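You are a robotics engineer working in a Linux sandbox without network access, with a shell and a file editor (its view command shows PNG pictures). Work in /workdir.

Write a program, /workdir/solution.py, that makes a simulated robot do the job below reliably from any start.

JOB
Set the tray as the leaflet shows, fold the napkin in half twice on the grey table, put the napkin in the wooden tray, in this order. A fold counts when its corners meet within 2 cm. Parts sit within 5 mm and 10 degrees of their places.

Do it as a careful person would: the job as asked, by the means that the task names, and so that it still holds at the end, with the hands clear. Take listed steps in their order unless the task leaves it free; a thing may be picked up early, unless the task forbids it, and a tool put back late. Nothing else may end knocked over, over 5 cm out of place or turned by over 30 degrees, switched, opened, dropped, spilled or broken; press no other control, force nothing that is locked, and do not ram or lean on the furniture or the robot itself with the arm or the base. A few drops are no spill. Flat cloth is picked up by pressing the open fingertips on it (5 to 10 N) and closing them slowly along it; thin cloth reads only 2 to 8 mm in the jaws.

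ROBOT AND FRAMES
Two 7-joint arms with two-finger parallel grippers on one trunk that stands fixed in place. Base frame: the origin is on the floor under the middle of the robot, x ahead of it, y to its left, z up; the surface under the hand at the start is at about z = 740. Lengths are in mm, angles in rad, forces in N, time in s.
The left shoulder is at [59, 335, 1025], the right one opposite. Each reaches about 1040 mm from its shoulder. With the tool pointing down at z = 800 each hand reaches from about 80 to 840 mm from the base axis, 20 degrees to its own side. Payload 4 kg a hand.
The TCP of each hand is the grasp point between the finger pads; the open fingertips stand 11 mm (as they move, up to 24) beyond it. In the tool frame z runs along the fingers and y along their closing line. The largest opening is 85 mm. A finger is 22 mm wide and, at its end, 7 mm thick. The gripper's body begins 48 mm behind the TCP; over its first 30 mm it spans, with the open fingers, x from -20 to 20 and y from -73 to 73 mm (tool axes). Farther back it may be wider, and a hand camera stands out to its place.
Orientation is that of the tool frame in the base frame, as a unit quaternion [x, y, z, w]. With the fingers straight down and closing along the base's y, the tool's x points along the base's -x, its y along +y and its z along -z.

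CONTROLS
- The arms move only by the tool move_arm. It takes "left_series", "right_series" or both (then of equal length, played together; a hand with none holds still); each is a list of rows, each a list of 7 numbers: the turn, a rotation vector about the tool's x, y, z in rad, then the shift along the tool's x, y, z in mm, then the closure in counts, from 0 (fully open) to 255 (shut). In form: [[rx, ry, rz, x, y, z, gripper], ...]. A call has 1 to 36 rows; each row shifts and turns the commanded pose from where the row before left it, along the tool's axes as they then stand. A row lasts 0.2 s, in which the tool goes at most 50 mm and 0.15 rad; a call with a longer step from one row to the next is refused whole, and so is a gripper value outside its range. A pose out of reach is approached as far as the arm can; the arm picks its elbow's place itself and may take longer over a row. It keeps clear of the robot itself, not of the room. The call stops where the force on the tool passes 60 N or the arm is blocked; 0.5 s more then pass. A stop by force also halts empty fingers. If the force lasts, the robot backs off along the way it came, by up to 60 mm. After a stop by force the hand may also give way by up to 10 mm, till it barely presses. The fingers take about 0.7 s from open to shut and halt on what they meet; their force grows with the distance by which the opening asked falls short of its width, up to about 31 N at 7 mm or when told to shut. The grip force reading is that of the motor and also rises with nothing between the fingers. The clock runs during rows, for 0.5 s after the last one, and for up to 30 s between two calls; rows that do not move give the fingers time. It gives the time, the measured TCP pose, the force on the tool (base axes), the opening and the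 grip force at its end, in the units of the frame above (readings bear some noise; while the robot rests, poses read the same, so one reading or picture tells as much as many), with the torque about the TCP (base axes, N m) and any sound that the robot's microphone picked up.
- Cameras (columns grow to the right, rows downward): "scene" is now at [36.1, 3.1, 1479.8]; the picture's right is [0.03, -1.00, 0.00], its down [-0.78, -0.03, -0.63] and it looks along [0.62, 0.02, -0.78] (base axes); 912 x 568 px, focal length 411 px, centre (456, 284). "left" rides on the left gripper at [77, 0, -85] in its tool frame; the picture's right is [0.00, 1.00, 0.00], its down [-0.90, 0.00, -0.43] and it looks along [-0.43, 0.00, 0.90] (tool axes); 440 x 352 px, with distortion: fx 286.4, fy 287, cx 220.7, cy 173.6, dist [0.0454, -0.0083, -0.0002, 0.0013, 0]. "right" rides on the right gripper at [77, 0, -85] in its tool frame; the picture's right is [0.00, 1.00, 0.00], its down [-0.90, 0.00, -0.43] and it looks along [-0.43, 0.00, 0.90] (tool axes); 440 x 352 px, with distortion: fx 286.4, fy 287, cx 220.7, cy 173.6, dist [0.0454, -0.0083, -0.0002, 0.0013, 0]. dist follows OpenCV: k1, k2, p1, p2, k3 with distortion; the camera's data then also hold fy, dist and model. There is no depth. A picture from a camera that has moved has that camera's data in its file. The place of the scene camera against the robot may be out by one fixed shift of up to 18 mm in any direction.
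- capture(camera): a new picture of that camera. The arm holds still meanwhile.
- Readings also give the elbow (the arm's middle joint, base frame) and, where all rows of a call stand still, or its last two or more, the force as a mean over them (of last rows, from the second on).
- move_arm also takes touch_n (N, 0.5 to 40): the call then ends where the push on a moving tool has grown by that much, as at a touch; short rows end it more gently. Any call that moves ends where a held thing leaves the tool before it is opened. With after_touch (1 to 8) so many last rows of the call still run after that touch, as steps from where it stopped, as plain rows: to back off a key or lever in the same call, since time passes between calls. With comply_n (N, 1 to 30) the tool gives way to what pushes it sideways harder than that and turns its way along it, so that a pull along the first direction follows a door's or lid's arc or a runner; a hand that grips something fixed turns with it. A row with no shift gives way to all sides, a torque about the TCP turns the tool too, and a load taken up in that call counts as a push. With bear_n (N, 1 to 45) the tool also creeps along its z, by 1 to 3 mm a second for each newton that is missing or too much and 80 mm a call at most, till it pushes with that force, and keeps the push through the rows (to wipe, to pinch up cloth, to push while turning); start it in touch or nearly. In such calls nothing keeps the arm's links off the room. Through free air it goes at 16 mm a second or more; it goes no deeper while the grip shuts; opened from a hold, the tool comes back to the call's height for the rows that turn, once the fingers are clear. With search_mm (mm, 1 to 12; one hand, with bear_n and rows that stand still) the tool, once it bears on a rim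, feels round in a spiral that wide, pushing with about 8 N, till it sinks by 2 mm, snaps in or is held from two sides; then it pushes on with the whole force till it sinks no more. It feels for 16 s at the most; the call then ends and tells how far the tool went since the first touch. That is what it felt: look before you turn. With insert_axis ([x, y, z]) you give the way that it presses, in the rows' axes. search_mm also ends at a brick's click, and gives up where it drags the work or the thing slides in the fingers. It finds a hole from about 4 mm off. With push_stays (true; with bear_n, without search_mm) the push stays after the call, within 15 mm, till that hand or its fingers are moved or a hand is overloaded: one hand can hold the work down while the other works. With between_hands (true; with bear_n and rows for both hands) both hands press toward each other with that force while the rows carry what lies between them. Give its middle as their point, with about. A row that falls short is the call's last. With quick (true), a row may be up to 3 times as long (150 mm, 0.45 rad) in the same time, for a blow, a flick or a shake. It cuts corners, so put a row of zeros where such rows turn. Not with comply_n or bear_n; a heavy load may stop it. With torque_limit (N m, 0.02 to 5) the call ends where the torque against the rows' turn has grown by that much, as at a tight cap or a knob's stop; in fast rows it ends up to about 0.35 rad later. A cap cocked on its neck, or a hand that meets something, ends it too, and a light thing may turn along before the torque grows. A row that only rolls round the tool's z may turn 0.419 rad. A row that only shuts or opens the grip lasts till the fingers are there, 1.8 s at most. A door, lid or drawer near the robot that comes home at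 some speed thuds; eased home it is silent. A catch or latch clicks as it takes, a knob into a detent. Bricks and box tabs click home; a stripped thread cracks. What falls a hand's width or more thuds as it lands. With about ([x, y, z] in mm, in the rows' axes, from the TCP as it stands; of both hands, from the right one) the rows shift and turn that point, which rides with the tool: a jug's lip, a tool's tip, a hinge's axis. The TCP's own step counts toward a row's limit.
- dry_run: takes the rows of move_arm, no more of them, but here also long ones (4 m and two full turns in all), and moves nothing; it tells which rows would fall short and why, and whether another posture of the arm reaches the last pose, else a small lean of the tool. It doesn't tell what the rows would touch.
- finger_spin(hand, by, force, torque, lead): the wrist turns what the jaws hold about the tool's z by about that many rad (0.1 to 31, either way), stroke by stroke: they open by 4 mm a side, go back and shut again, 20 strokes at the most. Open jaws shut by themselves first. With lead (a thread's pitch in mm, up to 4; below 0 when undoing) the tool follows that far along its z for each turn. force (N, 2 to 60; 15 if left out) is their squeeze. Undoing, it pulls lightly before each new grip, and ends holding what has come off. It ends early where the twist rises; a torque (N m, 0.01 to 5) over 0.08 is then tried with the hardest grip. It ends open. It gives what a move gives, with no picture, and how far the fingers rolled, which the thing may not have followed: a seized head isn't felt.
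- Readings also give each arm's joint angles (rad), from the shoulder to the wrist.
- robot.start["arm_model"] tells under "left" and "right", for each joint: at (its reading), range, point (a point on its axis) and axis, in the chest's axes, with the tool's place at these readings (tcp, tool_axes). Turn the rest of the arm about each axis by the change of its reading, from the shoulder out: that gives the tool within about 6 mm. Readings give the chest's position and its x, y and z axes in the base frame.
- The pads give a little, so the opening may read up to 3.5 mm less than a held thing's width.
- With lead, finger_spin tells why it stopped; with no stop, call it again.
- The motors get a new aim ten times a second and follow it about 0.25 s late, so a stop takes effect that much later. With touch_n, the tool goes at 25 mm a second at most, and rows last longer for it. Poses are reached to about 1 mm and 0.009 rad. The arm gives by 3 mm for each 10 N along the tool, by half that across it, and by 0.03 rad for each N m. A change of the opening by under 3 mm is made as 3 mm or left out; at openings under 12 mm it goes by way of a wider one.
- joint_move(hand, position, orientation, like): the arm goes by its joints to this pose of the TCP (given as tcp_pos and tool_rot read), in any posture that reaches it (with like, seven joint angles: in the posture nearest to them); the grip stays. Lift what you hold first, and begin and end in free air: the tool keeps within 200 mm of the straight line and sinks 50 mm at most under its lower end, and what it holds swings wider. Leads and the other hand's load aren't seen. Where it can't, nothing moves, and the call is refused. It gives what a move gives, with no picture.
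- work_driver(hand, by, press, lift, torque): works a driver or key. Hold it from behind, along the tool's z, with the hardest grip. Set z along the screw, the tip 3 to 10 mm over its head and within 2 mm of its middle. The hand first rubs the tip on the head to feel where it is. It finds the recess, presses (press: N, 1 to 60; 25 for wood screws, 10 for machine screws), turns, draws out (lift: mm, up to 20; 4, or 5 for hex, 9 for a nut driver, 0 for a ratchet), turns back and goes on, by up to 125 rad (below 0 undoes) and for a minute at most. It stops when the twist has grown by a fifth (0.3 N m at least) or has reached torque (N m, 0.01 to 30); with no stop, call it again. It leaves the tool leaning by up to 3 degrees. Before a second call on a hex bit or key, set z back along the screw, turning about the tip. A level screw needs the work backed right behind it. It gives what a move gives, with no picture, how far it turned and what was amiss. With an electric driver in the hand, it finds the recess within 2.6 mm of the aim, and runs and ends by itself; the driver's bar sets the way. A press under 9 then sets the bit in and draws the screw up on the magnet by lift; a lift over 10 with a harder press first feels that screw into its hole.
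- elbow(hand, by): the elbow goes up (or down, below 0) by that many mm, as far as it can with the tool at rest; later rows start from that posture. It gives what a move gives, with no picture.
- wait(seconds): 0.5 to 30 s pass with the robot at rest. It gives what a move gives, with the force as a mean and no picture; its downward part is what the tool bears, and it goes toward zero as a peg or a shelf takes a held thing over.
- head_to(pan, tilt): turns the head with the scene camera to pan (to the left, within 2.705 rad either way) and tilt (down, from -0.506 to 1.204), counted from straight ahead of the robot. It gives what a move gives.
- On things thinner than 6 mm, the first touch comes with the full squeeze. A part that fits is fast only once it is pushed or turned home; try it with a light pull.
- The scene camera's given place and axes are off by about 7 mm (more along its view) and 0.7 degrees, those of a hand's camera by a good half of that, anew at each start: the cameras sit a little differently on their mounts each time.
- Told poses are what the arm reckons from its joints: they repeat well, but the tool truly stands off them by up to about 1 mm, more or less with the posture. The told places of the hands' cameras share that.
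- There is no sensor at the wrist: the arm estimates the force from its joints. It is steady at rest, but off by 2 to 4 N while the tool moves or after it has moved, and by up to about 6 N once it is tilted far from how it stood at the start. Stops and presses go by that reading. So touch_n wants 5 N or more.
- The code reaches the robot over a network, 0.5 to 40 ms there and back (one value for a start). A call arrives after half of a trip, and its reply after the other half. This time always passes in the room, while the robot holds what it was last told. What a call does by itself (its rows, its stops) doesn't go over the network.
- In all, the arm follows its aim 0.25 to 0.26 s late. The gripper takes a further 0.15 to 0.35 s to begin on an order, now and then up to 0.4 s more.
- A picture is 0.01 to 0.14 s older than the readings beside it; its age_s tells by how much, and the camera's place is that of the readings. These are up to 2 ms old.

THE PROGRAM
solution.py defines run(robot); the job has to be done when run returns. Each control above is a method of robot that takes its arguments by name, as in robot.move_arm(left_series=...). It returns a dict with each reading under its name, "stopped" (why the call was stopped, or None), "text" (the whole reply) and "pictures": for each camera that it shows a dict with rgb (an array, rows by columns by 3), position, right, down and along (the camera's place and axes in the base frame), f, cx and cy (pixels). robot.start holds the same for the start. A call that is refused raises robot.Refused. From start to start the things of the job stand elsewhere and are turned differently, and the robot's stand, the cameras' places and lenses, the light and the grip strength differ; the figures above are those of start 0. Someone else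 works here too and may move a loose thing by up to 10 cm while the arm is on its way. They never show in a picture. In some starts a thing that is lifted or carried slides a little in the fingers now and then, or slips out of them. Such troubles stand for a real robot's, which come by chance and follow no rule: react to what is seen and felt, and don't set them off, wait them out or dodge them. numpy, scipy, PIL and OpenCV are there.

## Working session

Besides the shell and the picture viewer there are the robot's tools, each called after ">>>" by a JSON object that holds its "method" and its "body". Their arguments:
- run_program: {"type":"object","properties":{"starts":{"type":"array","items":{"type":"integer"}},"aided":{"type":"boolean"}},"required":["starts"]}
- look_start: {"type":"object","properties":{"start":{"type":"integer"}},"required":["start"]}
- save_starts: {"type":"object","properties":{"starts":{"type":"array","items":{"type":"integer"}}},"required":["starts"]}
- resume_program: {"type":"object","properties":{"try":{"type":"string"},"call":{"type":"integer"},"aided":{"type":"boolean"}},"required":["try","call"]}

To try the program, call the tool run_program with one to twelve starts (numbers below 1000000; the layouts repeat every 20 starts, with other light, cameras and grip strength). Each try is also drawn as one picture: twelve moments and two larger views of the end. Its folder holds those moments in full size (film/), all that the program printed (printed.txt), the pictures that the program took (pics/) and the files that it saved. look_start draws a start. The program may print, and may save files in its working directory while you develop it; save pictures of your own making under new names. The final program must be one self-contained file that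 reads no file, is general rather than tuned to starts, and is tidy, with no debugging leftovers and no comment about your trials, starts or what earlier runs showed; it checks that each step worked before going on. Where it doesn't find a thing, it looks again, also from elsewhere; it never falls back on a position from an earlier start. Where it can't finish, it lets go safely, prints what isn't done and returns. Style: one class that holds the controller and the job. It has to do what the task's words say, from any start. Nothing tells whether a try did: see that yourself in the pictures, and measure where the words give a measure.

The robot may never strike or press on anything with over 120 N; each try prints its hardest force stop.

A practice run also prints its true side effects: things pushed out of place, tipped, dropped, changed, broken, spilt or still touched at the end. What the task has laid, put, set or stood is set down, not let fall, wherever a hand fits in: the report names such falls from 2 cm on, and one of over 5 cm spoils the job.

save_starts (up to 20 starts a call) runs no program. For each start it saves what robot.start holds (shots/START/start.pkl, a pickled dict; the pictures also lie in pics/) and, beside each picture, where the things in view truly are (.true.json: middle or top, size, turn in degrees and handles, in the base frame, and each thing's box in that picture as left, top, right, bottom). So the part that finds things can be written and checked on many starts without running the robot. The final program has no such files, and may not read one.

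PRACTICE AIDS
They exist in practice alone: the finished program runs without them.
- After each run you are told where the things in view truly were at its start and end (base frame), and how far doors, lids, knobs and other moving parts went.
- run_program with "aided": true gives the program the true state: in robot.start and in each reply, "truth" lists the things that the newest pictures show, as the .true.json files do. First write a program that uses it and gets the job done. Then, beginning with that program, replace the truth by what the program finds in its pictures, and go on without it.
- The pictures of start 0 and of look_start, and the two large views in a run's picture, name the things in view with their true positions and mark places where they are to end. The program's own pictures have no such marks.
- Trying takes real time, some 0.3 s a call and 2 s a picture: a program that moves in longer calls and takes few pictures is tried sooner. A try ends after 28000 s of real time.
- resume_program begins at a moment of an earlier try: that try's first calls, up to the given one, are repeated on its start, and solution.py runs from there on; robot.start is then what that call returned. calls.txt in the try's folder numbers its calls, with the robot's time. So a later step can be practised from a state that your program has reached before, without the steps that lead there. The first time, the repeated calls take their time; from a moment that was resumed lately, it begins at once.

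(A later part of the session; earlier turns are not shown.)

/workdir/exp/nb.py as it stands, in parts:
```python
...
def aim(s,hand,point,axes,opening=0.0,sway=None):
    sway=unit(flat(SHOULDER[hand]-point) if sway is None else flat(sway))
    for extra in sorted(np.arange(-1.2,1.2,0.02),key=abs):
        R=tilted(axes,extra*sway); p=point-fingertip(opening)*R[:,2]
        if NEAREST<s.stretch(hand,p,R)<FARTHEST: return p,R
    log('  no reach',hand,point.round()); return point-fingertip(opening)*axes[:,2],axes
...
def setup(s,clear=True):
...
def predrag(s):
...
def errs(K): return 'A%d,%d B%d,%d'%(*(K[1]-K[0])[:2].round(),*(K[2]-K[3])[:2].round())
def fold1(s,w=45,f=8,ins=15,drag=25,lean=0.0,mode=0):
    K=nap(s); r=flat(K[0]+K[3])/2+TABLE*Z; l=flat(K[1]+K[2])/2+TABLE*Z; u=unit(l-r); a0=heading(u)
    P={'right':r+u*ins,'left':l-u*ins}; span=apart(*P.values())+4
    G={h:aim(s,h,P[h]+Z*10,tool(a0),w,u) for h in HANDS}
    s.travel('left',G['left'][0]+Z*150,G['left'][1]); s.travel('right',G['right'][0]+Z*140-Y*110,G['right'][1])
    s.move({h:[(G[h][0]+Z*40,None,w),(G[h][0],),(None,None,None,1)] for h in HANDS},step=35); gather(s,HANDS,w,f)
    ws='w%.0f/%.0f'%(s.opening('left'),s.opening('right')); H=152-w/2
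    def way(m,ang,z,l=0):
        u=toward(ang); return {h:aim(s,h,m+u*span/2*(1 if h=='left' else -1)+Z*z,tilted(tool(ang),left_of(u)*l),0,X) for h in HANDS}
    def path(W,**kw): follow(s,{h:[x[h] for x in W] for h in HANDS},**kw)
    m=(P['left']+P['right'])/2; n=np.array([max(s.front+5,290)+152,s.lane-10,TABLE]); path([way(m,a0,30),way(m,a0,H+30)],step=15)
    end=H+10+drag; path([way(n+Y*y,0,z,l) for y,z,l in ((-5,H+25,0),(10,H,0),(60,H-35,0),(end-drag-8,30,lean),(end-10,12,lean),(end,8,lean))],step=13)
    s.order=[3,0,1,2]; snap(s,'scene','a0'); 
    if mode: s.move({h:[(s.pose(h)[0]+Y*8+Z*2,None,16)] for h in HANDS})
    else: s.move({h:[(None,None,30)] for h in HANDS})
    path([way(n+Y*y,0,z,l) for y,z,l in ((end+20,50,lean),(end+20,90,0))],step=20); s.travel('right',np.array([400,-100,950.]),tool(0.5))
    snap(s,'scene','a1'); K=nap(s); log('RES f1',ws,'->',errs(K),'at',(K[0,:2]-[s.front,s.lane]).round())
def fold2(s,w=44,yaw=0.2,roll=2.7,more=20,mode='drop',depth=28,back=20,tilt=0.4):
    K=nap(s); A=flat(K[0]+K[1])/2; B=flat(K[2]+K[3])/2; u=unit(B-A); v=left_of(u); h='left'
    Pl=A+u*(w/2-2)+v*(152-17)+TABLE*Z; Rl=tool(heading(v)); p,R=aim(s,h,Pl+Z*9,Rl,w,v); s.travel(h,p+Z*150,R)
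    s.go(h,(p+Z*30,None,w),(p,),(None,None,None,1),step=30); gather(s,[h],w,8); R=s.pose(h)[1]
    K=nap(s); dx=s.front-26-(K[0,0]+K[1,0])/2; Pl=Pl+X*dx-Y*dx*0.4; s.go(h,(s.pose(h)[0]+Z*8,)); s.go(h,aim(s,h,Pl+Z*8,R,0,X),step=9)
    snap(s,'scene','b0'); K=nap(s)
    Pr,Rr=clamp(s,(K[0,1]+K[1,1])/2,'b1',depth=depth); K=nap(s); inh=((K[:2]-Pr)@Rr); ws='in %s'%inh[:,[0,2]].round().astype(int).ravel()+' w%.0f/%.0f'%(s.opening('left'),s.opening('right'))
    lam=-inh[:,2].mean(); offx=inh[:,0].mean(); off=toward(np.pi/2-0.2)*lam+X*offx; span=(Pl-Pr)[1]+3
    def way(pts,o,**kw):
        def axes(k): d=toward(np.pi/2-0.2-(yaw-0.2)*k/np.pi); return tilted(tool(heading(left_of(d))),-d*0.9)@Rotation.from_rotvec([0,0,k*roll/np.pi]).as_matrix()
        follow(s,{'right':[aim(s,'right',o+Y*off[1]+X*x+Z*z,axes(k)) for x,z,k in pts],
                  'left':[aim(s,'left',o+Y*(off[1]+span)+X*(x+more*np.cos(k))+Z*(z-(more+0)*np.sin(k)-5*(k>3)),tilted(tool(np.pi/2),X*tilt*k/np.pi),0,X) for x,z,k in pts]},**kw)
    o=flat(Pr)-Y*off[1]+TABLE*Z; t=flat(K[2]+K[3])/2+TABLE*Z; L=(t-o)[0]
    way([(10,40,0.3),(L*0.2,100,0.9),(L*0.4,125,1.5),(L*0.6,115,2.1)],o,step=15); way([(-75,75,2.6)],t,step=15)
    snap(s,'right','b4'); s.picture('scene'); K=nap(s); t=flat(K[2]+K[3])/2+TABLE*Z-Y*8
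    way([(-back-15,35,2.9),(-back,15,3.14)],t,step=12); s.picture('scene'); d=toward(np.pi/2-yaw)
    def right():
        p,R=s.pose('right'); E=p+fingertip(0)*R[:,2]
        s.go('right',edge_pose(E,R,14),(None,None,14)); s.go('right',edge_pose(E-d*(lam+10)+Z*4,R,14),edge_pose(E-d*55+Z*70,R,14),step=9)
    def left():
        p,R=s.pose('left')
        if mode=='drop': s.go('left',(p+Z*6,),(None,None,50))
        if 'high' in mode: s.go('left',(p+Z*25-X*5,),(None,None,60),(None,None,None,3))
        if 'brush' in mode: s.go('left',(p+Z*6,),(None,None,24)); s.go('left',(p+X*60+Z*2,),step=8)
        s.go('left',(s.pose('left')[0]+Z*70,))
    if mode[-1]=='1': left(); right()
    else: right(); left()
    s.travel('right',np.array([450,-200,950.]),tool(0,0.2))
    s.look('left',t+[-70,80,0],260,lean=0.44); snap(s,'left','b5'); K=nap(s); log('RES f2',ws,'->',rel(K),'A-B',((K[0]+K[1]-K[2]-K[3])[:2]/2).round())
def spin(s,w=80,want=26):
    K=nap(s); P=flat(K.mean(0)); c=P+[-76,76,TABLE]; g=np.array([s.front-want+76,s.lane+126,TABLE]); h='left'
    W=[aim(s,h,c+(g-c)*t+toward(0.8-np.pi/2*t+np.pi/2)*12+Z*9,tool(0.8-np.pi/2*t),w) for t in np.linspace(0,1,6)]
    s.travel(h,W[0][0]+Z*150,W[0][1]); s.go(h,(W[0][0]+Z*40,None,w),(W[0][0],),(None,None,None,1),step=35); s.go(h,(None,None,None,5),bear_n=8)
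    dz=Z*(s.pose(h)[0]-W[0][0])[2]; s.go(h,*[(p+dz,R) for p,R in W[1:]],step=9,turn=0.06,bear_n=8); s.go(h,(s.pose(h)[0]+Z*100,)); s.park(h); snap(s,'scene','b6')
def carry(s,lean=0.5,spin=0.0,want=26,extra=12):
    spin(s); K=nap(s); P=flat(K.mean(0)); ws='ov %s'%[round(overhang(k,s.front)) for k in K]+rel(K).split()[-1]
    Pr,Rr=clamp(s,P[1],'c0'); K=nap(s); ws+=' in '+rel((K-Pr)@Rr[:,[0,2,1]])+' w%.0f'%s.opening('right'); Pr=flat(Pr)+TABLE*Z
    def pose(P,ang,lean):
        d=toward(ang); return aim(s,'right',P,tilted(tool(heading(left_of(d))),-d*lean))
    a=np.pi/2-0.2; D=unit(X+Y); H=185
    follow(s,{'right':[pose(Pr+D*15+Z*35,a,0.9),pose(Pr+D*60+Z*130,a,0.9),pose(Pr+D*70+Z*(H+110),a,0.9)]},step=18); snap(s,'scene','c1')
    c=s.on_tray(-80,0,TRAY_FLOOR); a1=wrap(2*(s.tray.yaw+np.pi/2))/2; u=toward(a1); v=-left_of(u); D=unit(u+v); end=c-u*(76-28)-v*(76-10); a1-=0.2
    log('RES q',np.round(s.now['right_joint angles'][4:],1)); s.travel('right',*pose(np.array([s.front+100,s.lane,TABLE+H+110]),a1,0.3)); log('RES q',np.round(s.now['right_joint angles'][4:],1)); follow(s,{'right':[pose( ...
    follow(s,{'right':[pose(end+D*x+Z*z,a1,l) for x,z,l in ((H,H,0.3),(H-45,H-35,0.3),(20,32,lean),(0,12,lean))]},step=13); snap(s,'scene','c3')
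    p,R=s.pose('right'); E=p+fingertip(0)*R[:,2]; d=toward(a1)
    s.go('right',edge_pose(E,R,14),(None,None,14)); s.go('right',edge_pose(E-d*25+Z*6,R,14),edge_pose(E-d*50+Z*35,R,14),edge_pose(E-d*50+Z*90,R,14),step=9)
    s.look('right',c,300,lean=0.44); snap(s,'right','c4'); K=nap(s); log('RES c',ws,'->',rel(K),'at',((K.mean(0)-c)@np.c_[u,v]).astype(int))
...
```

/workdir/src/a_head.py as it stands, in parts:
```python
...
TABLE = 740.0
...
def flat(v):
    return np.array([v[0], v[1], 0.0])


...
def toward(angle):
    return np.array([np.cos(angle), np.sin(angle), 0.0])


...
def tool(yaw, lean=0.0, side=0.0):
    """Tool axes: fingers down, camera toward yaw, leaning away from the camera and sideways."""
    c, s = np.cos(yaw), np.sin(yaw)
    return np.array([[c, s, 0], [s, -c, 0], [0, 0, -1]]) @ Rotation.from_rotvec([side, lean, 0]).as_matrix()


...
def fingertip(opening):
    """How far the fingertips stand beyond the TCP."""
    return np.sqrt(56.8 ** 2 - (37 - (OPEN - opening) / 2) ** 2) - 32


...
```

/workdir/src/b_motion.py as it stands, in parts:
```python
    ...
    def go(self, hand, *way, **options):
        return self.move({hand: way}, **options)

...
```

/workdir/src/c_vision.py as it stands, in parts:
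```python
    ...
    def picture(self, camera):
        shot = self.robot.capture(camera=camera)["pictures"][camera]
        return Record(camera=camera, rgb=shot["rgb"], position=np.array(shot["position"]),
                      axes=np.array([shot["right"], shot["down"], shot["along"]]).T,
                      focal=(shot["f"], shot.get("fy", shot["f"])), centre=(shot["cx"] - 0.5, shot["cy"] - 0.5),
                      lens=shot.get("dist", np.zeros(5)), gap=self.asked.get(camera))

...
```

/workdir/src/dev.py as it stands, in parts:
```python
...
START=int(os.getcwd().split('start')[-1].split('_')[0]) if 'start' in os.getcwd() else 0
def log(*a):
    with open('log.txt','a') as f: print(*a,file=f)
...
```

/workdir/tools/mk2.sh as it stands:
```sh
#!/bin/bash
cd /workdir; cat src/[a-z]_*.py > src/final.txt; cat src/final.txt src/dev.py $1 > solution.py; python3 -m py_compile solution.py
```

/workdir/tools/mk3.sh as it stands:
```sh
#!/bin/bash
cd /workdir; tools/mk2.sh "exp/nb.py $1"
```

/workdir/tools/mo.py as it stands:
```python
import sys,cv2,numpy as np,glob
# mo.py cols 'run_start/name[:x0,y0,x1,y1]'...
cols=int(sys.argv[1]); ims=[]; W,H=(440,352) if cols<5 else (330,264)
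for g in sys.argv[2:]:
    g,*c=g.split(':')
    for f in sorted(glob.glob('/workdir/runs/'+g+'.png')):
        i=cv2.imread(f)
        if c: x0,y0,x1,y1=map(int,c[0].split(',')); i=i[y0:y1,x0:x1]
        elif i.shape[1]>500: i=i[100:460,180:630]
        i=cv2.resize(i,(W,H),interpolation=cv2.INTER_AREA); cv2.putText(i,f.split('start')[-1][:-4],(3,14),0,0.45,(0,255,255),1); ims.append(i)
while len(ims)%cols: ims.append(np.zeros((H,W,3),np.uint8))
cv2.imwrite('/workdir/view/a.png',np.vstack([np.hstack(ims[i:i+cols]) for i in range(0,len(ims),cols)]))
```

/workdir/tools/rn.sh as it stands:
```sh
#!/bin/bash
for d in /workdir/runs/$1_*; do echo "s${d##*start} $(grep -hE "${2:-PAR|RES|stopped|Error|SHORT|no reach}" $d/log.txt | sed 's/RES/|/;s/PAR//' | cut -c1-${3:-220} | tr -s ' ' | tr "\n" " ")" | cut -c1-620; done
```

```bash
cd /workdir && sed -n 216,376p src/d_tray.py
```

```text
        around = np.vstack([around, np.c_[rim[:, :2], np.full(len(rim), 9), rim[:, 2]]])
        width = SHAPES[part.kind].width

        def cost(at, yaw, axes, opening):
            position = self.grasp_pose(part.kind, at, yaw, axes)
            twist = abs(wrap(tool_angles(axes)[0] - heading(at - SHOULDER["right"])))
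            if twist > 2.85 or not all(NEAREST < self.stretch("right", position + rise * Z, axes) < FARTHEST
                                       for rise in (0, 110)):
                return np.inf
            room = self.clearance(position, axes, opening, around[apart(around, at) > 12])
            return twist + 0.5 * max(0, 10 - room) + 3 * max(0, 3 - room)

        plans = []
        for lean in np.arange(-0.3, 0.51, 0.05):
            if part.kind == "spoon":
                choices = [([part.yaw + turn], [goal_yaw + turn]) for turn in (0, np.pi)]
            else:
                choices = [(np.arange(0, 2 * np.pi, 0.15),) * 2]
            for takes, sets in choices:
                take = min((cost(part.at, part.yaw, tool(yaw, lean), width + 18), yaw) for yaw in takes)
                put = min((cost(goal, goal_yaw, tool(yaw, lean), width + 8), yaw) for yaw in sets)
                plans.append((take[0] + put[0] + 10 * abs(lean), take[1], put[1], lean))
        total, take, put, lean = min(plans)
        return (tool(take, lean), tool(put, lean)) if total < np.inf else None

    def holds(self, part):
        return abs(self.opening("right") - SHAPES[part.kind].width + 1.5) < 5

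    def aim_at(self, part, place):
        """Brings the open hand over the part and makes sure of its pose. Gives the grasp's plan."""
        for _ in range(5):
            plan = self.plan_grasp(part, *place())
            if plan is None:
                return None
            self.travel("right", self.grasp_pose(part.kind, part.at, part.yaw, plan[0]) + 105 * Z, plan[0])
            found = self.sight(part, 20)
            if found.score < GOOD_MATCH[part.kind]:
                self.seek(part)
                continue
            moved, turned = apart(found.at, part.at), wrap(found.yaw - part.yaw)
            part.at, part.yaw = found.at, found.yaw
            if moved < 8 and abs(turned) < 0.15:
                return Rotation.from_rotvec(turned * Z).as_matrix() @ plan[0], plan[1]
        raise RuntimeError(f"the {part.kind} could not be seen clearly")

    def take(self, part, axes):
        """Takes the part up. Gives how far the TCP is off the planned grip, or None after a miss."""
        width = SHAPES[part.kind].width
        position = self.grasp_pose(part.kind, part.at, part.yaw, axes)
        self.go("right", (position + 45 * Z, axes, width + 18), (None, None, None, 2))
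        if not self.go("right", (position, axes), step=5, touch_n=8):
            self.go("right", (None, None, width + 4), (None, None, 0))
            if self.holds(part):
                self.held = part
                slack = (self.pose("right")[0] - position) @ axes * [1, 0, 1]
                self.go("right", (position + 15 * Z,), (position + 95 * Z,), step=15)
                return slack
        self.grip("right", width + 18)
        self.go("right", (position + 105 * Z,), (None, None, OPEN))
        return None

    def put(self, part, place, axes, slack):
        """Carries the held part to the pose that place() gives and sets it down there.

        Where the part comes to bear too high, it may be on a rim: the hand then feels for the
        recess a little to each side.
        """
        def seat():
            at, yaw = place()
            turned = Rotation.from_rotvec((yaw - planned_yaw) * Z).as_matrix() @ axes
            return self.grasp_pose(part.kind, at, yaw, turned) + turned @ slack, turned

        planned_yaw = place()[1]
        if self.holds(part):
            self.go("right", (seat()[0] + 95 * Z, axes), step=35)
        if self.holds(part):
            self.fit_tray([self.picture("right")])
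            position, axes_there = seat()
            self.go("right", (position + 25 * Z, axes_there), (None, None, None, 2))
            ahead = flat(axes_there[:, 0])
            for shift in (0 * ahead, -ahead, ahead, left_of(ahead), -left_of(ahead), 0 * ahead):
                if not self.holds(part):
                    break
                aim = position + 2.5 * shift
                self.go("right", (aim + 12 * Z, axes_there), (None, None, None, 2))
                self.go("right", (aim - 0.5 * Z, axes_there, None, 7), touch_n=6)
                if self.pose("right")[0][2] < position[2] + 2.5:
                    break
        if self.holds(part):
            part.at, part.yaw = place()
        else:
            part.at = flat(self.pose("right")[0]) + TABLE * Z
        self.release()

    def release(self):
        """Lets go of the held part and draws the hand straight up."""
        position = self.pose("right")[0]
        self.go("right", (None, None, SHAPES[self.held.kind].width + 8), (None, None, None, 2))
        self.held = None
        self.go("right", (position + 20 * Z, None, None, 3), (position + 105 * Z,), (None, None, OPEN))

    def sits(self, part, at, yaw):
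        """Whether the picture shows the part at this pose."""
        found = self.sight(part, 1.5 if part.kind == "egg" else 12)
        if found.score < GOOD_MATCH[part.kind]:
            return False
        if part.kind == "egg":
            return apart(found.at, at) < 8
        part.at, part.yaw = found.at, found.yaw
        return apart(found.at, at) < 4 and (part.kind != "spoon" or abs(wrap(found.yaw - yaw)) < 0.12)

    def set_part(self, part, name, place):
        """Brings the part to the pose that place() gives, and checks that it sits there.

        What one grasp cannot bring there is first laid in the compartment, turned half the way.
        """
        def halfway():
            return self.on_tray(*COMPARTMENT, TRAY_FLOOR), half_yaw

        for _ in range(6):
            goal, plan = place, self.aim_at(part, place)
            if plan is None:
                half_yaw = part.yaw + wrap(place()[1] - part.yaw) / 2 * (part.kind == "spoon")
                goal, plan = halfway, self.aim_at(part, halfway)
            if plan is None:
                raise RuntimeError(f"the {name} is out of reach")
            slack = self.take(part, plan[0])
            if slack is not None:
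                self.put(part, goal, plan[1], slack)
                if goal is place and self.sits(part, *place()):
                    return
        raise RuntimeError(f"the {name} could not be set in its place")

    def set_tray(self):
        """The leaflet's steps: pots, lid, cups, eggs, spoons."""
        def recess(xy):
            return lambda: (self.on_tray(*xy), self.tray.yaw + np.pi / 2)

        def atop(bearer, height):
            return lambda: (bearer.at + height * Z, 0.0)

        mustard, = self.of_kind("mustard")
        for part, (name, xy) in zip([mustard] + self.of_kind("shaker"), POT_PLACES.items()):
            self.set_part(part, name, recess(xy))
        self.set_part(self.of_kind("lid")[0], "mustard lid", atop(mustard, LID_SEAT))
        for cup, xy in zip(self.of_kind("cup"), CUP_PLACES):
            self.set_part(cup, "egg cup", recess(xy))
        for egg, cup in zip(self.of_kind("egg"), self.of_kind("cup")):
            self.set_part(egg, "egg", atop(cup, EGG_SEAT))
        for spoon, xy in zip(self.of_kind("spoon"), SPOON_PLACES):
            self.set_part(spoon, "spoon", recess(xy))

    def find_things(self):
        for hand in HANDS:
            self.park(hand)
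        self.spot_tray()
        self.learn_grey([self.look("right", np.array([self.front + 100, -80, TABLE]), 330)],
                        (self.front + 20, -350), (self.front + 150, 200))
        self.calibrate_on_tray()
        self.find_parts()
```

```bash
cd /workdir && python3 - <<'E'
src=open('exp/nb.py').read()
src=src.replace("def carry(s,lean=0.5,spin=0.0,","def carry(s,lean=0.5,")
src=src.replace("back=20,tilt=0.4)","back=22,tilt=0.2,hs=8)")
src=src.replace("t=flat(K[2]+K[3])/2+TABLE*Z; L=(t-o)[0]\n","t=flat(K[2]+K[3])/2+TABLE*Z; L=(t-o)[0]; pull=np.clip(s.front-320,0,85); o=o-X*pull; t=t-X*pull\n    if pull: way([(pull,25,0.1),(0,25,0.1)],o,step=12)\n")
src=src.replace("s.picture('scene'); d=toward(np.pi/2-yaw)","s.picture('scene'); d=toward(np.pi/2-yaw); ws+=' '+errs(K).split()[1]+' q%s'%np.round(s.now['right_joint angles'][4:],1)")
src=src.replace("""        if 'brush' in mode: s.go('left',(p+Z*6,),(None,None,24)); s.go('left',(p+X*60+Z*2,),step=8)
""","""        if 'brush' in mode:
            s.go('left',(p+Z*6,),(None,None,40),(p+Z*45,)); e=flat(p+fingertip(0)*R[:,2])+(TABLE+hs)*Z; at=lambda x,z:aim(s,'left',e+X*x+Z*z,tool(np.pi/2),0,X)
            s.go('left',(*at(-25,40),0),(None,None,None,2)); s.go('left',at(-25,0),(None,None,None,2),at(65,0),step=8)
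""")
src=src.replace("n=np.array([max(s.front+5,290)+152,s.lane-10,TABLE])","n=np.array([max(s.front+5,290)+152,max(s.lane-20,100),TABLE])").replace("drag=25,lean=0.0","drag=15,lean=0.0")
src=src.replace("log('RES f2',ws,","log('RES f2',ws,'ey%d'%s.robot.ey,").replace("g=np.array([s.front-want+76,s.lane+126,TABLE])","g=np.array([s.front-want+76,max(s.lane+100,220),TABLE])")
src=src.replace("log('RES q',np.round(s.now['right_joint angles'][4:],1)); ","")
open('exp/nb.py','w').write(src)
E
cat > exp/n1.py <<'E'
S={0:dict(mode='brush',hs=8),4:dict(mode='brush',hs=6),6:dict(mode='brush',hs=10),10:dict(mode='drop'),5:dict(mode='brush',hs=8,more=30),17:dict(mode='brush',hs=6,more=30),2:dict(mode='drop',more=10),15:dict(mode='brush',hs=8,w=48,more=25)}
def main(s):
    W=S[START%20]; log('PAR',*W.values())
    setup(s); s.robot.ey=0; predrag(s); fold1(s); fold2(s,**W); carry(s)
E
tools/mk3.sh exp/n1.py
```

```text
(no output)
```

>>> {"method": "run_program", "body": {"starts": [0,2,4,5,6,10,15,17], "aided": true}}

```text
start 0: the program ran to its end; ended at 156 s after 68 calls; force stops 0; side effects: bt napkin is still touched; picture: runs/043_start0/film.png
truly, at the start (base frame, mm): breakfast tray middle [717.0, -252.0, 751.0], turned 100.0 degrees; egg cup middle [463.0, -140.0, 758.0], turned 90.0 degrees; boiled egg middle [499.0, 12.0, 772.0], turned 90.0 degrees; egg cup middle [531.0, -153.0, 758.0], turned 90.0 degrees; boiled egg middle [499.0, -62.0, 772.0], turned 90.0 degrees; egg spoon middle [493.0, -227.0, 748.0], turned -84.0 degrees; egg spoon middle [472.0, -289.0, 748.0], turned 102.0 degrees; salt pot middle [469.0, -373.0, 768.0], turned -24.0 degrees; pepper pot middle [415.0, -359.0, 768.0], turned 13.0 degrees; mustard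 pot middle [536.0, -370.0, 757.0], turned -4.0 degrees; mustard lid middle [480.0, 159.0, 754.0], turned 70.0 degrees; napkin middle [710.0, 268.0, 740.0], its own corners [[528.0, 395.0, 741.0], [582.0, 97.0, 741.0], [882.0, 146.0, 741.0], [827.0, 444.0, 741.0]], 100% lying open; grey table top [747.0, 34.0, 740.0], turned 90.0 degrees; wooden tray top [731.0, -330.0, 748.0], turned 100.0 degrees; pulp holder middle [499.0, -25.0, 749.0], turned 90.0 degrees
truly, at the end (base frame, mm): breakfast tray middle [717.0, -252.0, 751.0], turned 100.0 degrees; boiled egg middle [706.0, -191.0, 780.0], turned 50.0 degrees; boiled egg middle [499.0, -62.0, 772.0], turned 89.0 degrees; mustard lid middle [695.0, -119.0, 772.0], turned 18.0 degrees; napkin middle [577.0, 149.0, 767.0], its own corners [[596.0, 77.0, 876.0], [579.0, 69.0, 871.0], [652.0, 112.0, 742.0], [645.0, 118.0, 741.0]], 26% lying open; pulp holder middle [499.0, -25.0, 749.0], turned 89.0 degrees

start 2: the program ran to its end; ended at 173 s after 73 calls; force stops 0; side effects: bt napkin is still touched; picture: runs/043_start2/film.png
truly, at the start (base frame, mm): breakfast tray middle [723.0, -246.0, 751.0], turned 87.0 degrees; egg cup middle [459.0, -159.0, 758.0], turned 90.0 degrees; boiled egg middle [490.0, -4.0, 772.0], turned 68.0 degrees; egg cup middle [531.0, -153.0, 758.0], turned 90.0 degrees; boiled egg middle [662.0, 8.0, 768.0], turned 123.0 degrees; egg spoon middle [497.0, -217.0, 748.0], turned -89.0 degrees; egg spoon middle [479.0, -279.0, 748.0], turned -95.0 degrees; salt pot middle [550.0, -377.0, 768.0], turned 169.0 degrees; pepper pot middle [434.0, -357.0, 768.0], turned 46.0 degrees; mustard pot middle [491.0, -345.0, 757.0], turned 95.0 degrees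; mustard lid middle [473.0, 147.0, 754.0], turned 60.0 degrees; napkin middle [712.0, 258.0, 740.0], its own corners [[587.0, 441.0, 741.0], [533.0, 143.0, 741.0], [830.0, 83.0, 741.0], [885.0, 381.0, 741.0]], 100% lying open; grey table top [747.0, 34.0, 740.0], turned 90.0 degrees; wooden tray top [719.0, -326.0, 748.0], turned 87.0 degrees; pulp holder middle [476.0, -38.0, 749.0], turned 68.0 degrees
truly, at the end (base frame, mm): breakfast tray middle [723.0, -246.0, 751.0], turned 87.0 degrees; egg cup middle [459.0, -159.0, 758.0], turned 90.0 degrees; boiled egg middle [727.0, -182.0, 780.0], turned 31.0 degrees; egg cup middle [531.0, -153.0, 758.0], turned 90.0 degrees; boiled egg middle [798.0, -187.0, 780.0], turned 93.0 degrees; egg spoon middle [497.0, -217.0, 748.0], turned -89.0 degrees; mustard lid middle [736.0, -111.0, 772.0], turned 7.0 degrees; napkin middle [572.0, 174.0, 774.0], its own corners [[581.0, 80.0, 891.0], [573.0, 82.0, 880.0], [603.0, 162.0, 741.0], [599.0, 166.0, 741.0]], 27% lying open; grey table top [747.0, 34.0, 740.0], turned 90.0 degrees; pulp holder middle [476.0, -38.0, 749.0], turned 68.0 degrees

start 4: the program ran to its end; ended at 248 s after 114 calls; force stops 0; side effects: none; picture: runs/043_start4/film.png
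truly, at the start (base frame, mm): breakfast tray middle [572.0, -165.0, 751.0], turned -84.0 degrees; egg cup middle [310.0, -127.0, 758.0], turned 23.0 degrees; boiled egg middle [369.0, 46.0, 772.0], turned 89.0 degrees; egg cup middle [399.0, -145.0, 758.0], turned 91.0 degrees; boiled egg middle [289.0, 62.0, 768.0], turned -154.0 degrees; egg spoon middle [369.0, -223.0, 748.0], turned -90.0 degrees; egg spoon middle [355.0, -280.0, 748.0], turned -89.0 degrees; salt pot middle [351.0, -337.0, 768.0], turned 45.0 degrees; pepper pot middle [273.0, -414.0, 768.0], turned 68.0 degrees; mustard pot middle [371.0, -397.0, 757.0], turned 17.0 degrees; mustard lid middle [305.0, 192.0, 754.0], turned 4.0 degrees; napkin middle [570.0, 256.0, 740.0], its own corners [[405.0, 405.0, 741.0], [421.0, 103.0, 741.0], [725.0, 113.0, 741.0], [709.0, 415.0, 741.0]], 100% lying open; grey table top [597.0, 34.0, 740.0], turned 90.0 degrees; wooden tray top [564.0, -86.0, 748.0], turned -84.0 degrees; pulp holder middle [368.0, 9.0, 749.0], turned 89.0 degrees; breakfast leaflet middle [828.0, -180.0, 873.0], turned -91.0 degrees
truly, at the end (base frame, mm): breakfast tray middle [572.0, -165.0, 751.0], turned -84.0 degrees; napkin middle [547.0, -87.0, 752.0], its own corners [[470.0, -20.0, 751.0], [464.0, -24.0, 749.0], [476.0, -18.0, 749.0], [481.0, -17.0, 749.0]], 27% lying open

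start 5: the program ran to its end; ended at 255 s after 116 calls; force stops 0; side effects: none; picture: runs/043_start5/film.png
truly, at the start (base frame, mm): breakfast tray middle [644.0, -90.0, 751.0], turned 87.0 degrees; egg cup middle [410.0, -52.0, 758.0], turned 84.0 degrees; boiled egg middle [449.0, 97.0, 772.0], turned 69.0 degrees; egg cup middle [481.0, -54.0, 758.0], turned 90.0 degrees; boiled egg middle [412.0, 276.0, 768.0], turned -155.0 degrees; egg spoon middle [445.0, -116.0, 748.0], turned -92.0 degrees; egg spoon middle [436.0, -166.0, 748.0], turned -96.0 degrees; salt pot middle [449.0, -222.0, 768.0], turned 5.0 degrees; pepper pot middle [387.0, -270.0, 768.0], turned -178.0 degrees; mustard pot middle [452.0, -294.0, 757.0], turned -106.0 degrees; mustard lid middle [411.0, 200.0, 754.0], turned -10.0 degrees; napkin middle [635.0, 379.0, 740.0], its own corners [[461.0, 516.0, 741.0], [497.0, 216.0, 741.0], [799.0, 247.0, 741.0], [763.0, 547.0, 741.0]], 100% lying open; grey table top [697.0, 134.0, 740.0], turned 90.0 degrees; wooden tray top [640.0, -170.0, 748.0], turned 87.0 degrees; pulp holder middle [436.0, 62.0, 749.0], turned 69.0 degrees
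truly, at the end (base frame, mm): breakfast tray middle [644.0, -90.0, 751.0], turned 87.0 degrees; napkin middle [622.0, -175.0, 753.0], its own corners [[561.0, -98.0, 751.0], [564.0, -103.0, 750.0], [555.0, -97.0, 749.0], [560.0, -96.0, 749.0]], 27% lying open

start 6: the program ran to its end; ended at 246 s after 111 calls; force stops 0; side effects: none; picture: runs/043_start6/film.png
truly, at the start (base frame, mm): breakfast tray middle [580.0, -93.0, 751.0], turned 93.0 degrees; egg cup middle [398.0, -15.0, 758.0], turned 114.0 degrees; boiled egg middle [313.0, 108.0, 772.0], turned 85.0 degrees; egg cup middle [374.0, -98.0, 758.0], turned 99.0 degrees; boiled egg middle [306.0, 34.0, 772.0], turned 85.0 degrees; egg spoon middle [320.0, -165.0, 748.0], turned -84.0 degrees; egg spoon middle [323.0, -381.0, 748.0], turned 171.0 degrees; salt pot middle [334.0, -277.0, 768.0], turned -170.0 degrees; pepper pot middle [419.0, -211.0, 768.0], turned -90.0 degrees; mustard pot middle [393.0, -312.0, 757.0], turned 60.0 degrees; mustard lid middle [308.0, 180.0, 754.0], turned -77.0 degrees; napkin middle [512.0, 347.0, 740.0], its own corners [[354.0, 503.0, 741.0], [357.0, 200.0, 741.0], [661.0, 197.0, 741.0], [658.0, 500.0, 741.0]], 100% lying open; grey table top [597.0, 84.0, 740.0], turned 90.0 degrees; wooden tray top [584.0, -173.0, 748.0], turned 93.0 degrees; breakfast leaflet middle [827.0, -98.0, 873.0], turned -92.0 degrees; pulp holder middle [310.0, 71.0, 749.0], turned 85.0 degrees
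truly, at the end (base frame, mm): breakfast tray middle [580.0, -93.0, 751.0], turned 93.0 degrees; napkin middle [568.0, -172.0, 751.0], its own corners [[505.0, -94.0, 751.0], [501.0, -102.0, 751.0], [497.0, -98.0, 750.0], [501.0, -98.0, 749.0]], 27% lying open

start 10: the program ran to its end; ended at 234 s after 109 calls; force stops 0; side effects: none; picture: runs/043_start10/film.png
truly, at the start (base frame, mm): breakfast tray middle [565.0, -252.0, 751.0], turned -87.0 degrees; egg cup middle [305.0, -129.0, 758.0], turned 85.0 degrees; boiled egg middle [323.0, 38.0, 772.0], turned 117.0 degrees; egg cup middle [389.0, -147.0, 758.0], turned 82.0 degrees; boiled egg middle [357.0, -28.0, 772.0], turned 117.0 degrees; egg spoon middle [323.0, -211.0, 748.0], turned -97.0 degrees; egg spoon middle [324.0, -263.0, 748.0], turned -89.0 degrees; salt pot middle [266.0, -346.0, 768.0], turned 148.0 degrees; pepper pot middle [339.0, -336.0, 768.0], turned -153.0 degrees; mustard pot middle [394.0, -398.0, 757.0], turned 138.0 degrees; mustard lid middle [491.0, 25.0, 754.0], turned -176.0 degrees; napkin middle [532.0, 280.0, 740.0], its own corners [[361.0, 422.0, 741.0], [390.0, 121.0, 741.0], [693.0, 144.0, 741.0], [664.0, 445.0, 741.0]], 100% lying open; grey table top [597.0, 34.0, 740.0], turned 90.0 degrees; wooden tray top [561.0, -172.0, 748.0], turned -87.0 degrees; pulp holder middle [340.0, 5.0, 749.0], turned 117.0 degrees
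truly, at the end (base frame, mm): napkin middle [544.0, -173.0, 752.0], its own corners [[482.0, -97.0, 751.0], [476.0, -103.0, 751.0], [472.0, -96.0, 749.0], [476.0, -95.0, 749.0]], 28% lying open

start 15: the program ran to its end; ended at 241 s after 112 calls; force stops 0; side effects: none; picture: runs/043_start15/film.png
truly, at the start (base frame, mm): breakfast tray middle [598.0, -92.0, 751.0], turned -87.0 degrees; egg cup middle [389.0, -93.0, 758.0], turned 67.0 degrees; boiled egg middle [389.0, 59.0, 772.0], turned 88.0 degrees; egg cup middle [349.0, -324.0, 758.0], turned -102.0 degrees; boiled egg middle [387.0, -15.0, 772.0], turned 88.0 degrees; egg spoon middle [399.0, -179.0, 748.0], turned -98.0 degrees; egg spoon middle [316.0, -219.0, 748.0], turned 178.0 degrees; salt pot middle [597.0, -337.0, 768.0], turned 112.0 degrees; pepper pot middle [376.0, -244.0, 768.0], turned 87.0 degrees; mustard pot middle [433.0, -279.0, 757.0], turned -72.0 degrees; mustard lid middle [333.0, 150.0, 754.0], turned -107.0 degrees; napkin middle [551.0, 303.0, 740.0], its own corners [[372.0, 434.0, 741.0], [419.0, 136.0, 741.0], [720.0, 177.0, 741.0], [673.0, 475.0, 741.0]], 100% lying open; grey table top [647.0, 84.0, 740.0], turned 90.0 degrees; wooden tray top [594.0, -12.0, 748.0], turned -87.0 degrees; pulp holder middle [388.0, 22.0, 749.0], turned 88.0 degrees; breakfast leaflet middle [868.0, -111.0, 873.0], turned -91.0 degrees
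truly, at the end (base frame, mm): breakfast tray middle [598.0, -95.0, 751.0], turned -87.0 degrees; napkin middle [578.0, -14.0, 752.0], its own corners [[512.0, 60.0, 750.0], [510.0, 55.0, 750.0], [505.0, 63.0, 749.0], [509.0, 64.0, 749.0]], 27% lying open

start 17: the program ran to its end; ended at 148 s after 64 calls; force stops 0; side effects: bt napkin is still touched; picture: runs/043_start17/film.png
truly, at the start (base frame, mm): breakfast tray middle [722.0, -145.0, 751.0], turned -88.0 degrees; egg cup middle [541.0, -78.0, 758.0], turned 63.0 degrees; boiled egg middle [456.0, 61.0, 772.0], turned 94.0 degrees; egg cup middle [485.0, -376.0, 758.0], turned -67.0 degrees; boiled egg middle [460.0, -91.0, 768.0], turned -125.0 degrees; egg spoon middle [511.0, -180.0, 748.0], turned -95.0 degrees; egg spoon middle [528.0, -271.0, 748.0], turned -102.0 degrees; salt pot middle [555.0, -339.0, 768.0], turned 70.0 degrees; pepper pot middle [441.0, -313.0, 768.0], turned 86.0 degrees; mustard pot middle [671.0, -387.0, 757.0], turned 81.0 degrees; mustard lid middle [459.0, 150.0, 754.0], turned -66.0 degrees; napkin middle [691.0, 238.0, 740.0], its own corners [[545.0, 406.0, 741.0], [525.0, 104.0, 741.0], [828.0, 78.0, 741.0], [848.0, 379.0, 741.0]], 100% lying open; grey table top [747.0, 34.0, 740.0], turned 90.0 degrees; wooden tray top [719.0, -65.0, 748.0], turned -88.0 degrees; pulp holder middle [458.0, 24.0, 749.0], turned 94.0 degrees
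truly, at the end (base frame, mm): breakfast tray middle [722.0, -145.0, 751.0], turned -88.0 degrees; egg cup middle [541.0, -78.0, 758.0], turned 63.0 degrees; boiled egg middle [728.0, -206.0, 780.0], turned 49.0 degrees; boiled egg middle [460.0, -91.0, 768.0], turned -125.0 degrees; egg spoon middle [511.0, -180.0, 748.0], turned -95.0 degrees; mustard lid middle [729.0, -279.0, 772.0], turned -114.0 degrees; napkin middle [572.0, 222.0, 767.0], its own corners [[585.0, 138.0, 806.0], [572.0, 138.0, 798.0], [564.0, 126.0, 742.0], [566.0, 132.0, 741.0]], 24% lying open; grey table top [747.0, 34.0, 740.0], turned 90.0 degrees; pulp holder middle [458.0, 24.0, 749.0], turned 94.0 degrees
```

```bash
cd /workdir && tools/rn.sh 043 "PAR|RES|stopped|Error|SHORT|no reach|refused" 150; python3 tools/mo.py 6 '043_start*/b5:70,30,370,270' '043_start*/c4:70,30,370,270'
```

```text
s0  brush 8 | f1 w2/4 -> A6,-4 B6,-5 at [ 3. 50.]  [60] SHORT ['right(row 3: joint 5, 7 at its end (1 is at the shoulder); short by 7.0 mm and 0']  if st or 'out of reach' in s.now['text']: raise RuntimeError(str(st)[:60]) RuntimeError: None  [64] SHORT ['right(row 1: joint 5, 7 at its end (1 is at the shoulder); short by 11.0 mm and ']  refused joint_move it found no way there; nothing moved  [65] SHORT ['right(row 1: joint 5, 7 at its end (1 is at the shoulder); short by 10.0 mm and '] 
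s10  drop | f1 w2/3 -> A5,-1 B5,-5 at [37. 18.] | f2 in [ 6 -34 1 -32] w5/2 B4,-6 q[ 0.1 -0.2 -0.1] ey331 -> 1,5 7,-1 3,4 M8 A-B [-4. 1.] | c ov [28, 22, 27, 22]M9 in -7,0 -3,-6 -7,1 M8 w3 -> -6,-6 -10,1 -6,2 M10 at [-80 -78] 
s15  brush 8 48 25 | f1 w4/3 -> A6,0 B4,-5 at [3. 2.] | f2 in [ 2 -32 -3 -33] w4/2 B4,-5 q[ 0.2 0. -0.1] ey356 -> 1,7 7,1 3,5 M8 A-B [-4. 0.]  refused joint_move it found no way there; nothing moved | c ov [26, 20, 26, 21]M8 in -5,1 -2,-4 -6,1 M7 w3 -> -2,-5 -7,3 -3,4 M9 at [-80 -76] 
s17  brush 6 30 | f1 w2/2 -> A9,1 B4,-6 at [2. 4.]  [61] SHORT ['right(row 3: joint 5, 7 at its end (1 is at the shoulder); short by 7.0 mm and 0']  if st or 'out of reach' in s.now['text']: raise RuntimeError(str(st)[:60]) RuntimeError: None  [63] stopped: ft hand): the arm was blocked; the commanded pose is now th [577. 142. 798.] w 1.9 F [1.4, 2.1, 0.4] 
s2  drop 10 | f1 w2/3 -> A8,-1 B4,-4 at [-3. 62.]  [65] SHORT ['right(row 2: joint 5, 7 at its end (1 is at the shoulder); short by 7.0 mm and 0']  if st or 'out of reach' in s.now['text']: raise RuntimeError(str(st)[:60]) RuntimeError: None  [69] SHORT ['right(row 1: joint 5, 7 at its end (1 is at the shoulder); short by 11.0 mm and ']  refused joint_move it found no way there; nothing moved  [70] SHORT ['right(row 1: joint 5, 7 at its end (1 is at the shoulder); short by 10.0 mm and '] 
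s4  brush 6 | f1 w3/2 -> A6,-2 B5,-5 at [34. 15.] | f2 in [ 7 -33 1 -34] w4/2 B5,-6 q[ 0.1 -0.2 -0.1] ey399 -> 4,6 -7,1 -12,7 M16 A-B [12. -1.] | c ov [23, 18, 22, 17]M16 in -6,0 0,11 -3,18 M20 w3 -> -6,-4 6,2 11,3 M18 at [-83 -74] 
s5  brush 8 30 | f1 w2/4 -> A5,0 B5,-5 at [4. 2.] | f2 in [ 3 -33 -2 -32] w6/2 B5,-5 q[ 0.2 0. -0.1] ey426 -> -3,6 7,1 3,6 M11 A-B [-6. -0.] | c ov [24, 16, 21, 16]M10 in -7,6 -5,-2 -9,3 M10 w3 -> 3,-5 -6,1 -1,2 M10 at [-83 -67] 
s6  brush 10 | f1 w2/2 -> A8,1 B4,-5 at [37. 3.] | f2 in [ 5 -35 0 -32] w5/2 B5,-4 q[-0.1 -0.1 0. ] ey436 -> 2,8 8,5 3,10 M10 A-B [-4. -4.] | c ov [30, 21, 23, 18]M12 in -9,2 -10,-2 -13,3 M14 w3 -> -4,-8 -8,-4 -4,-4 M9 at [-79 -79] 
```

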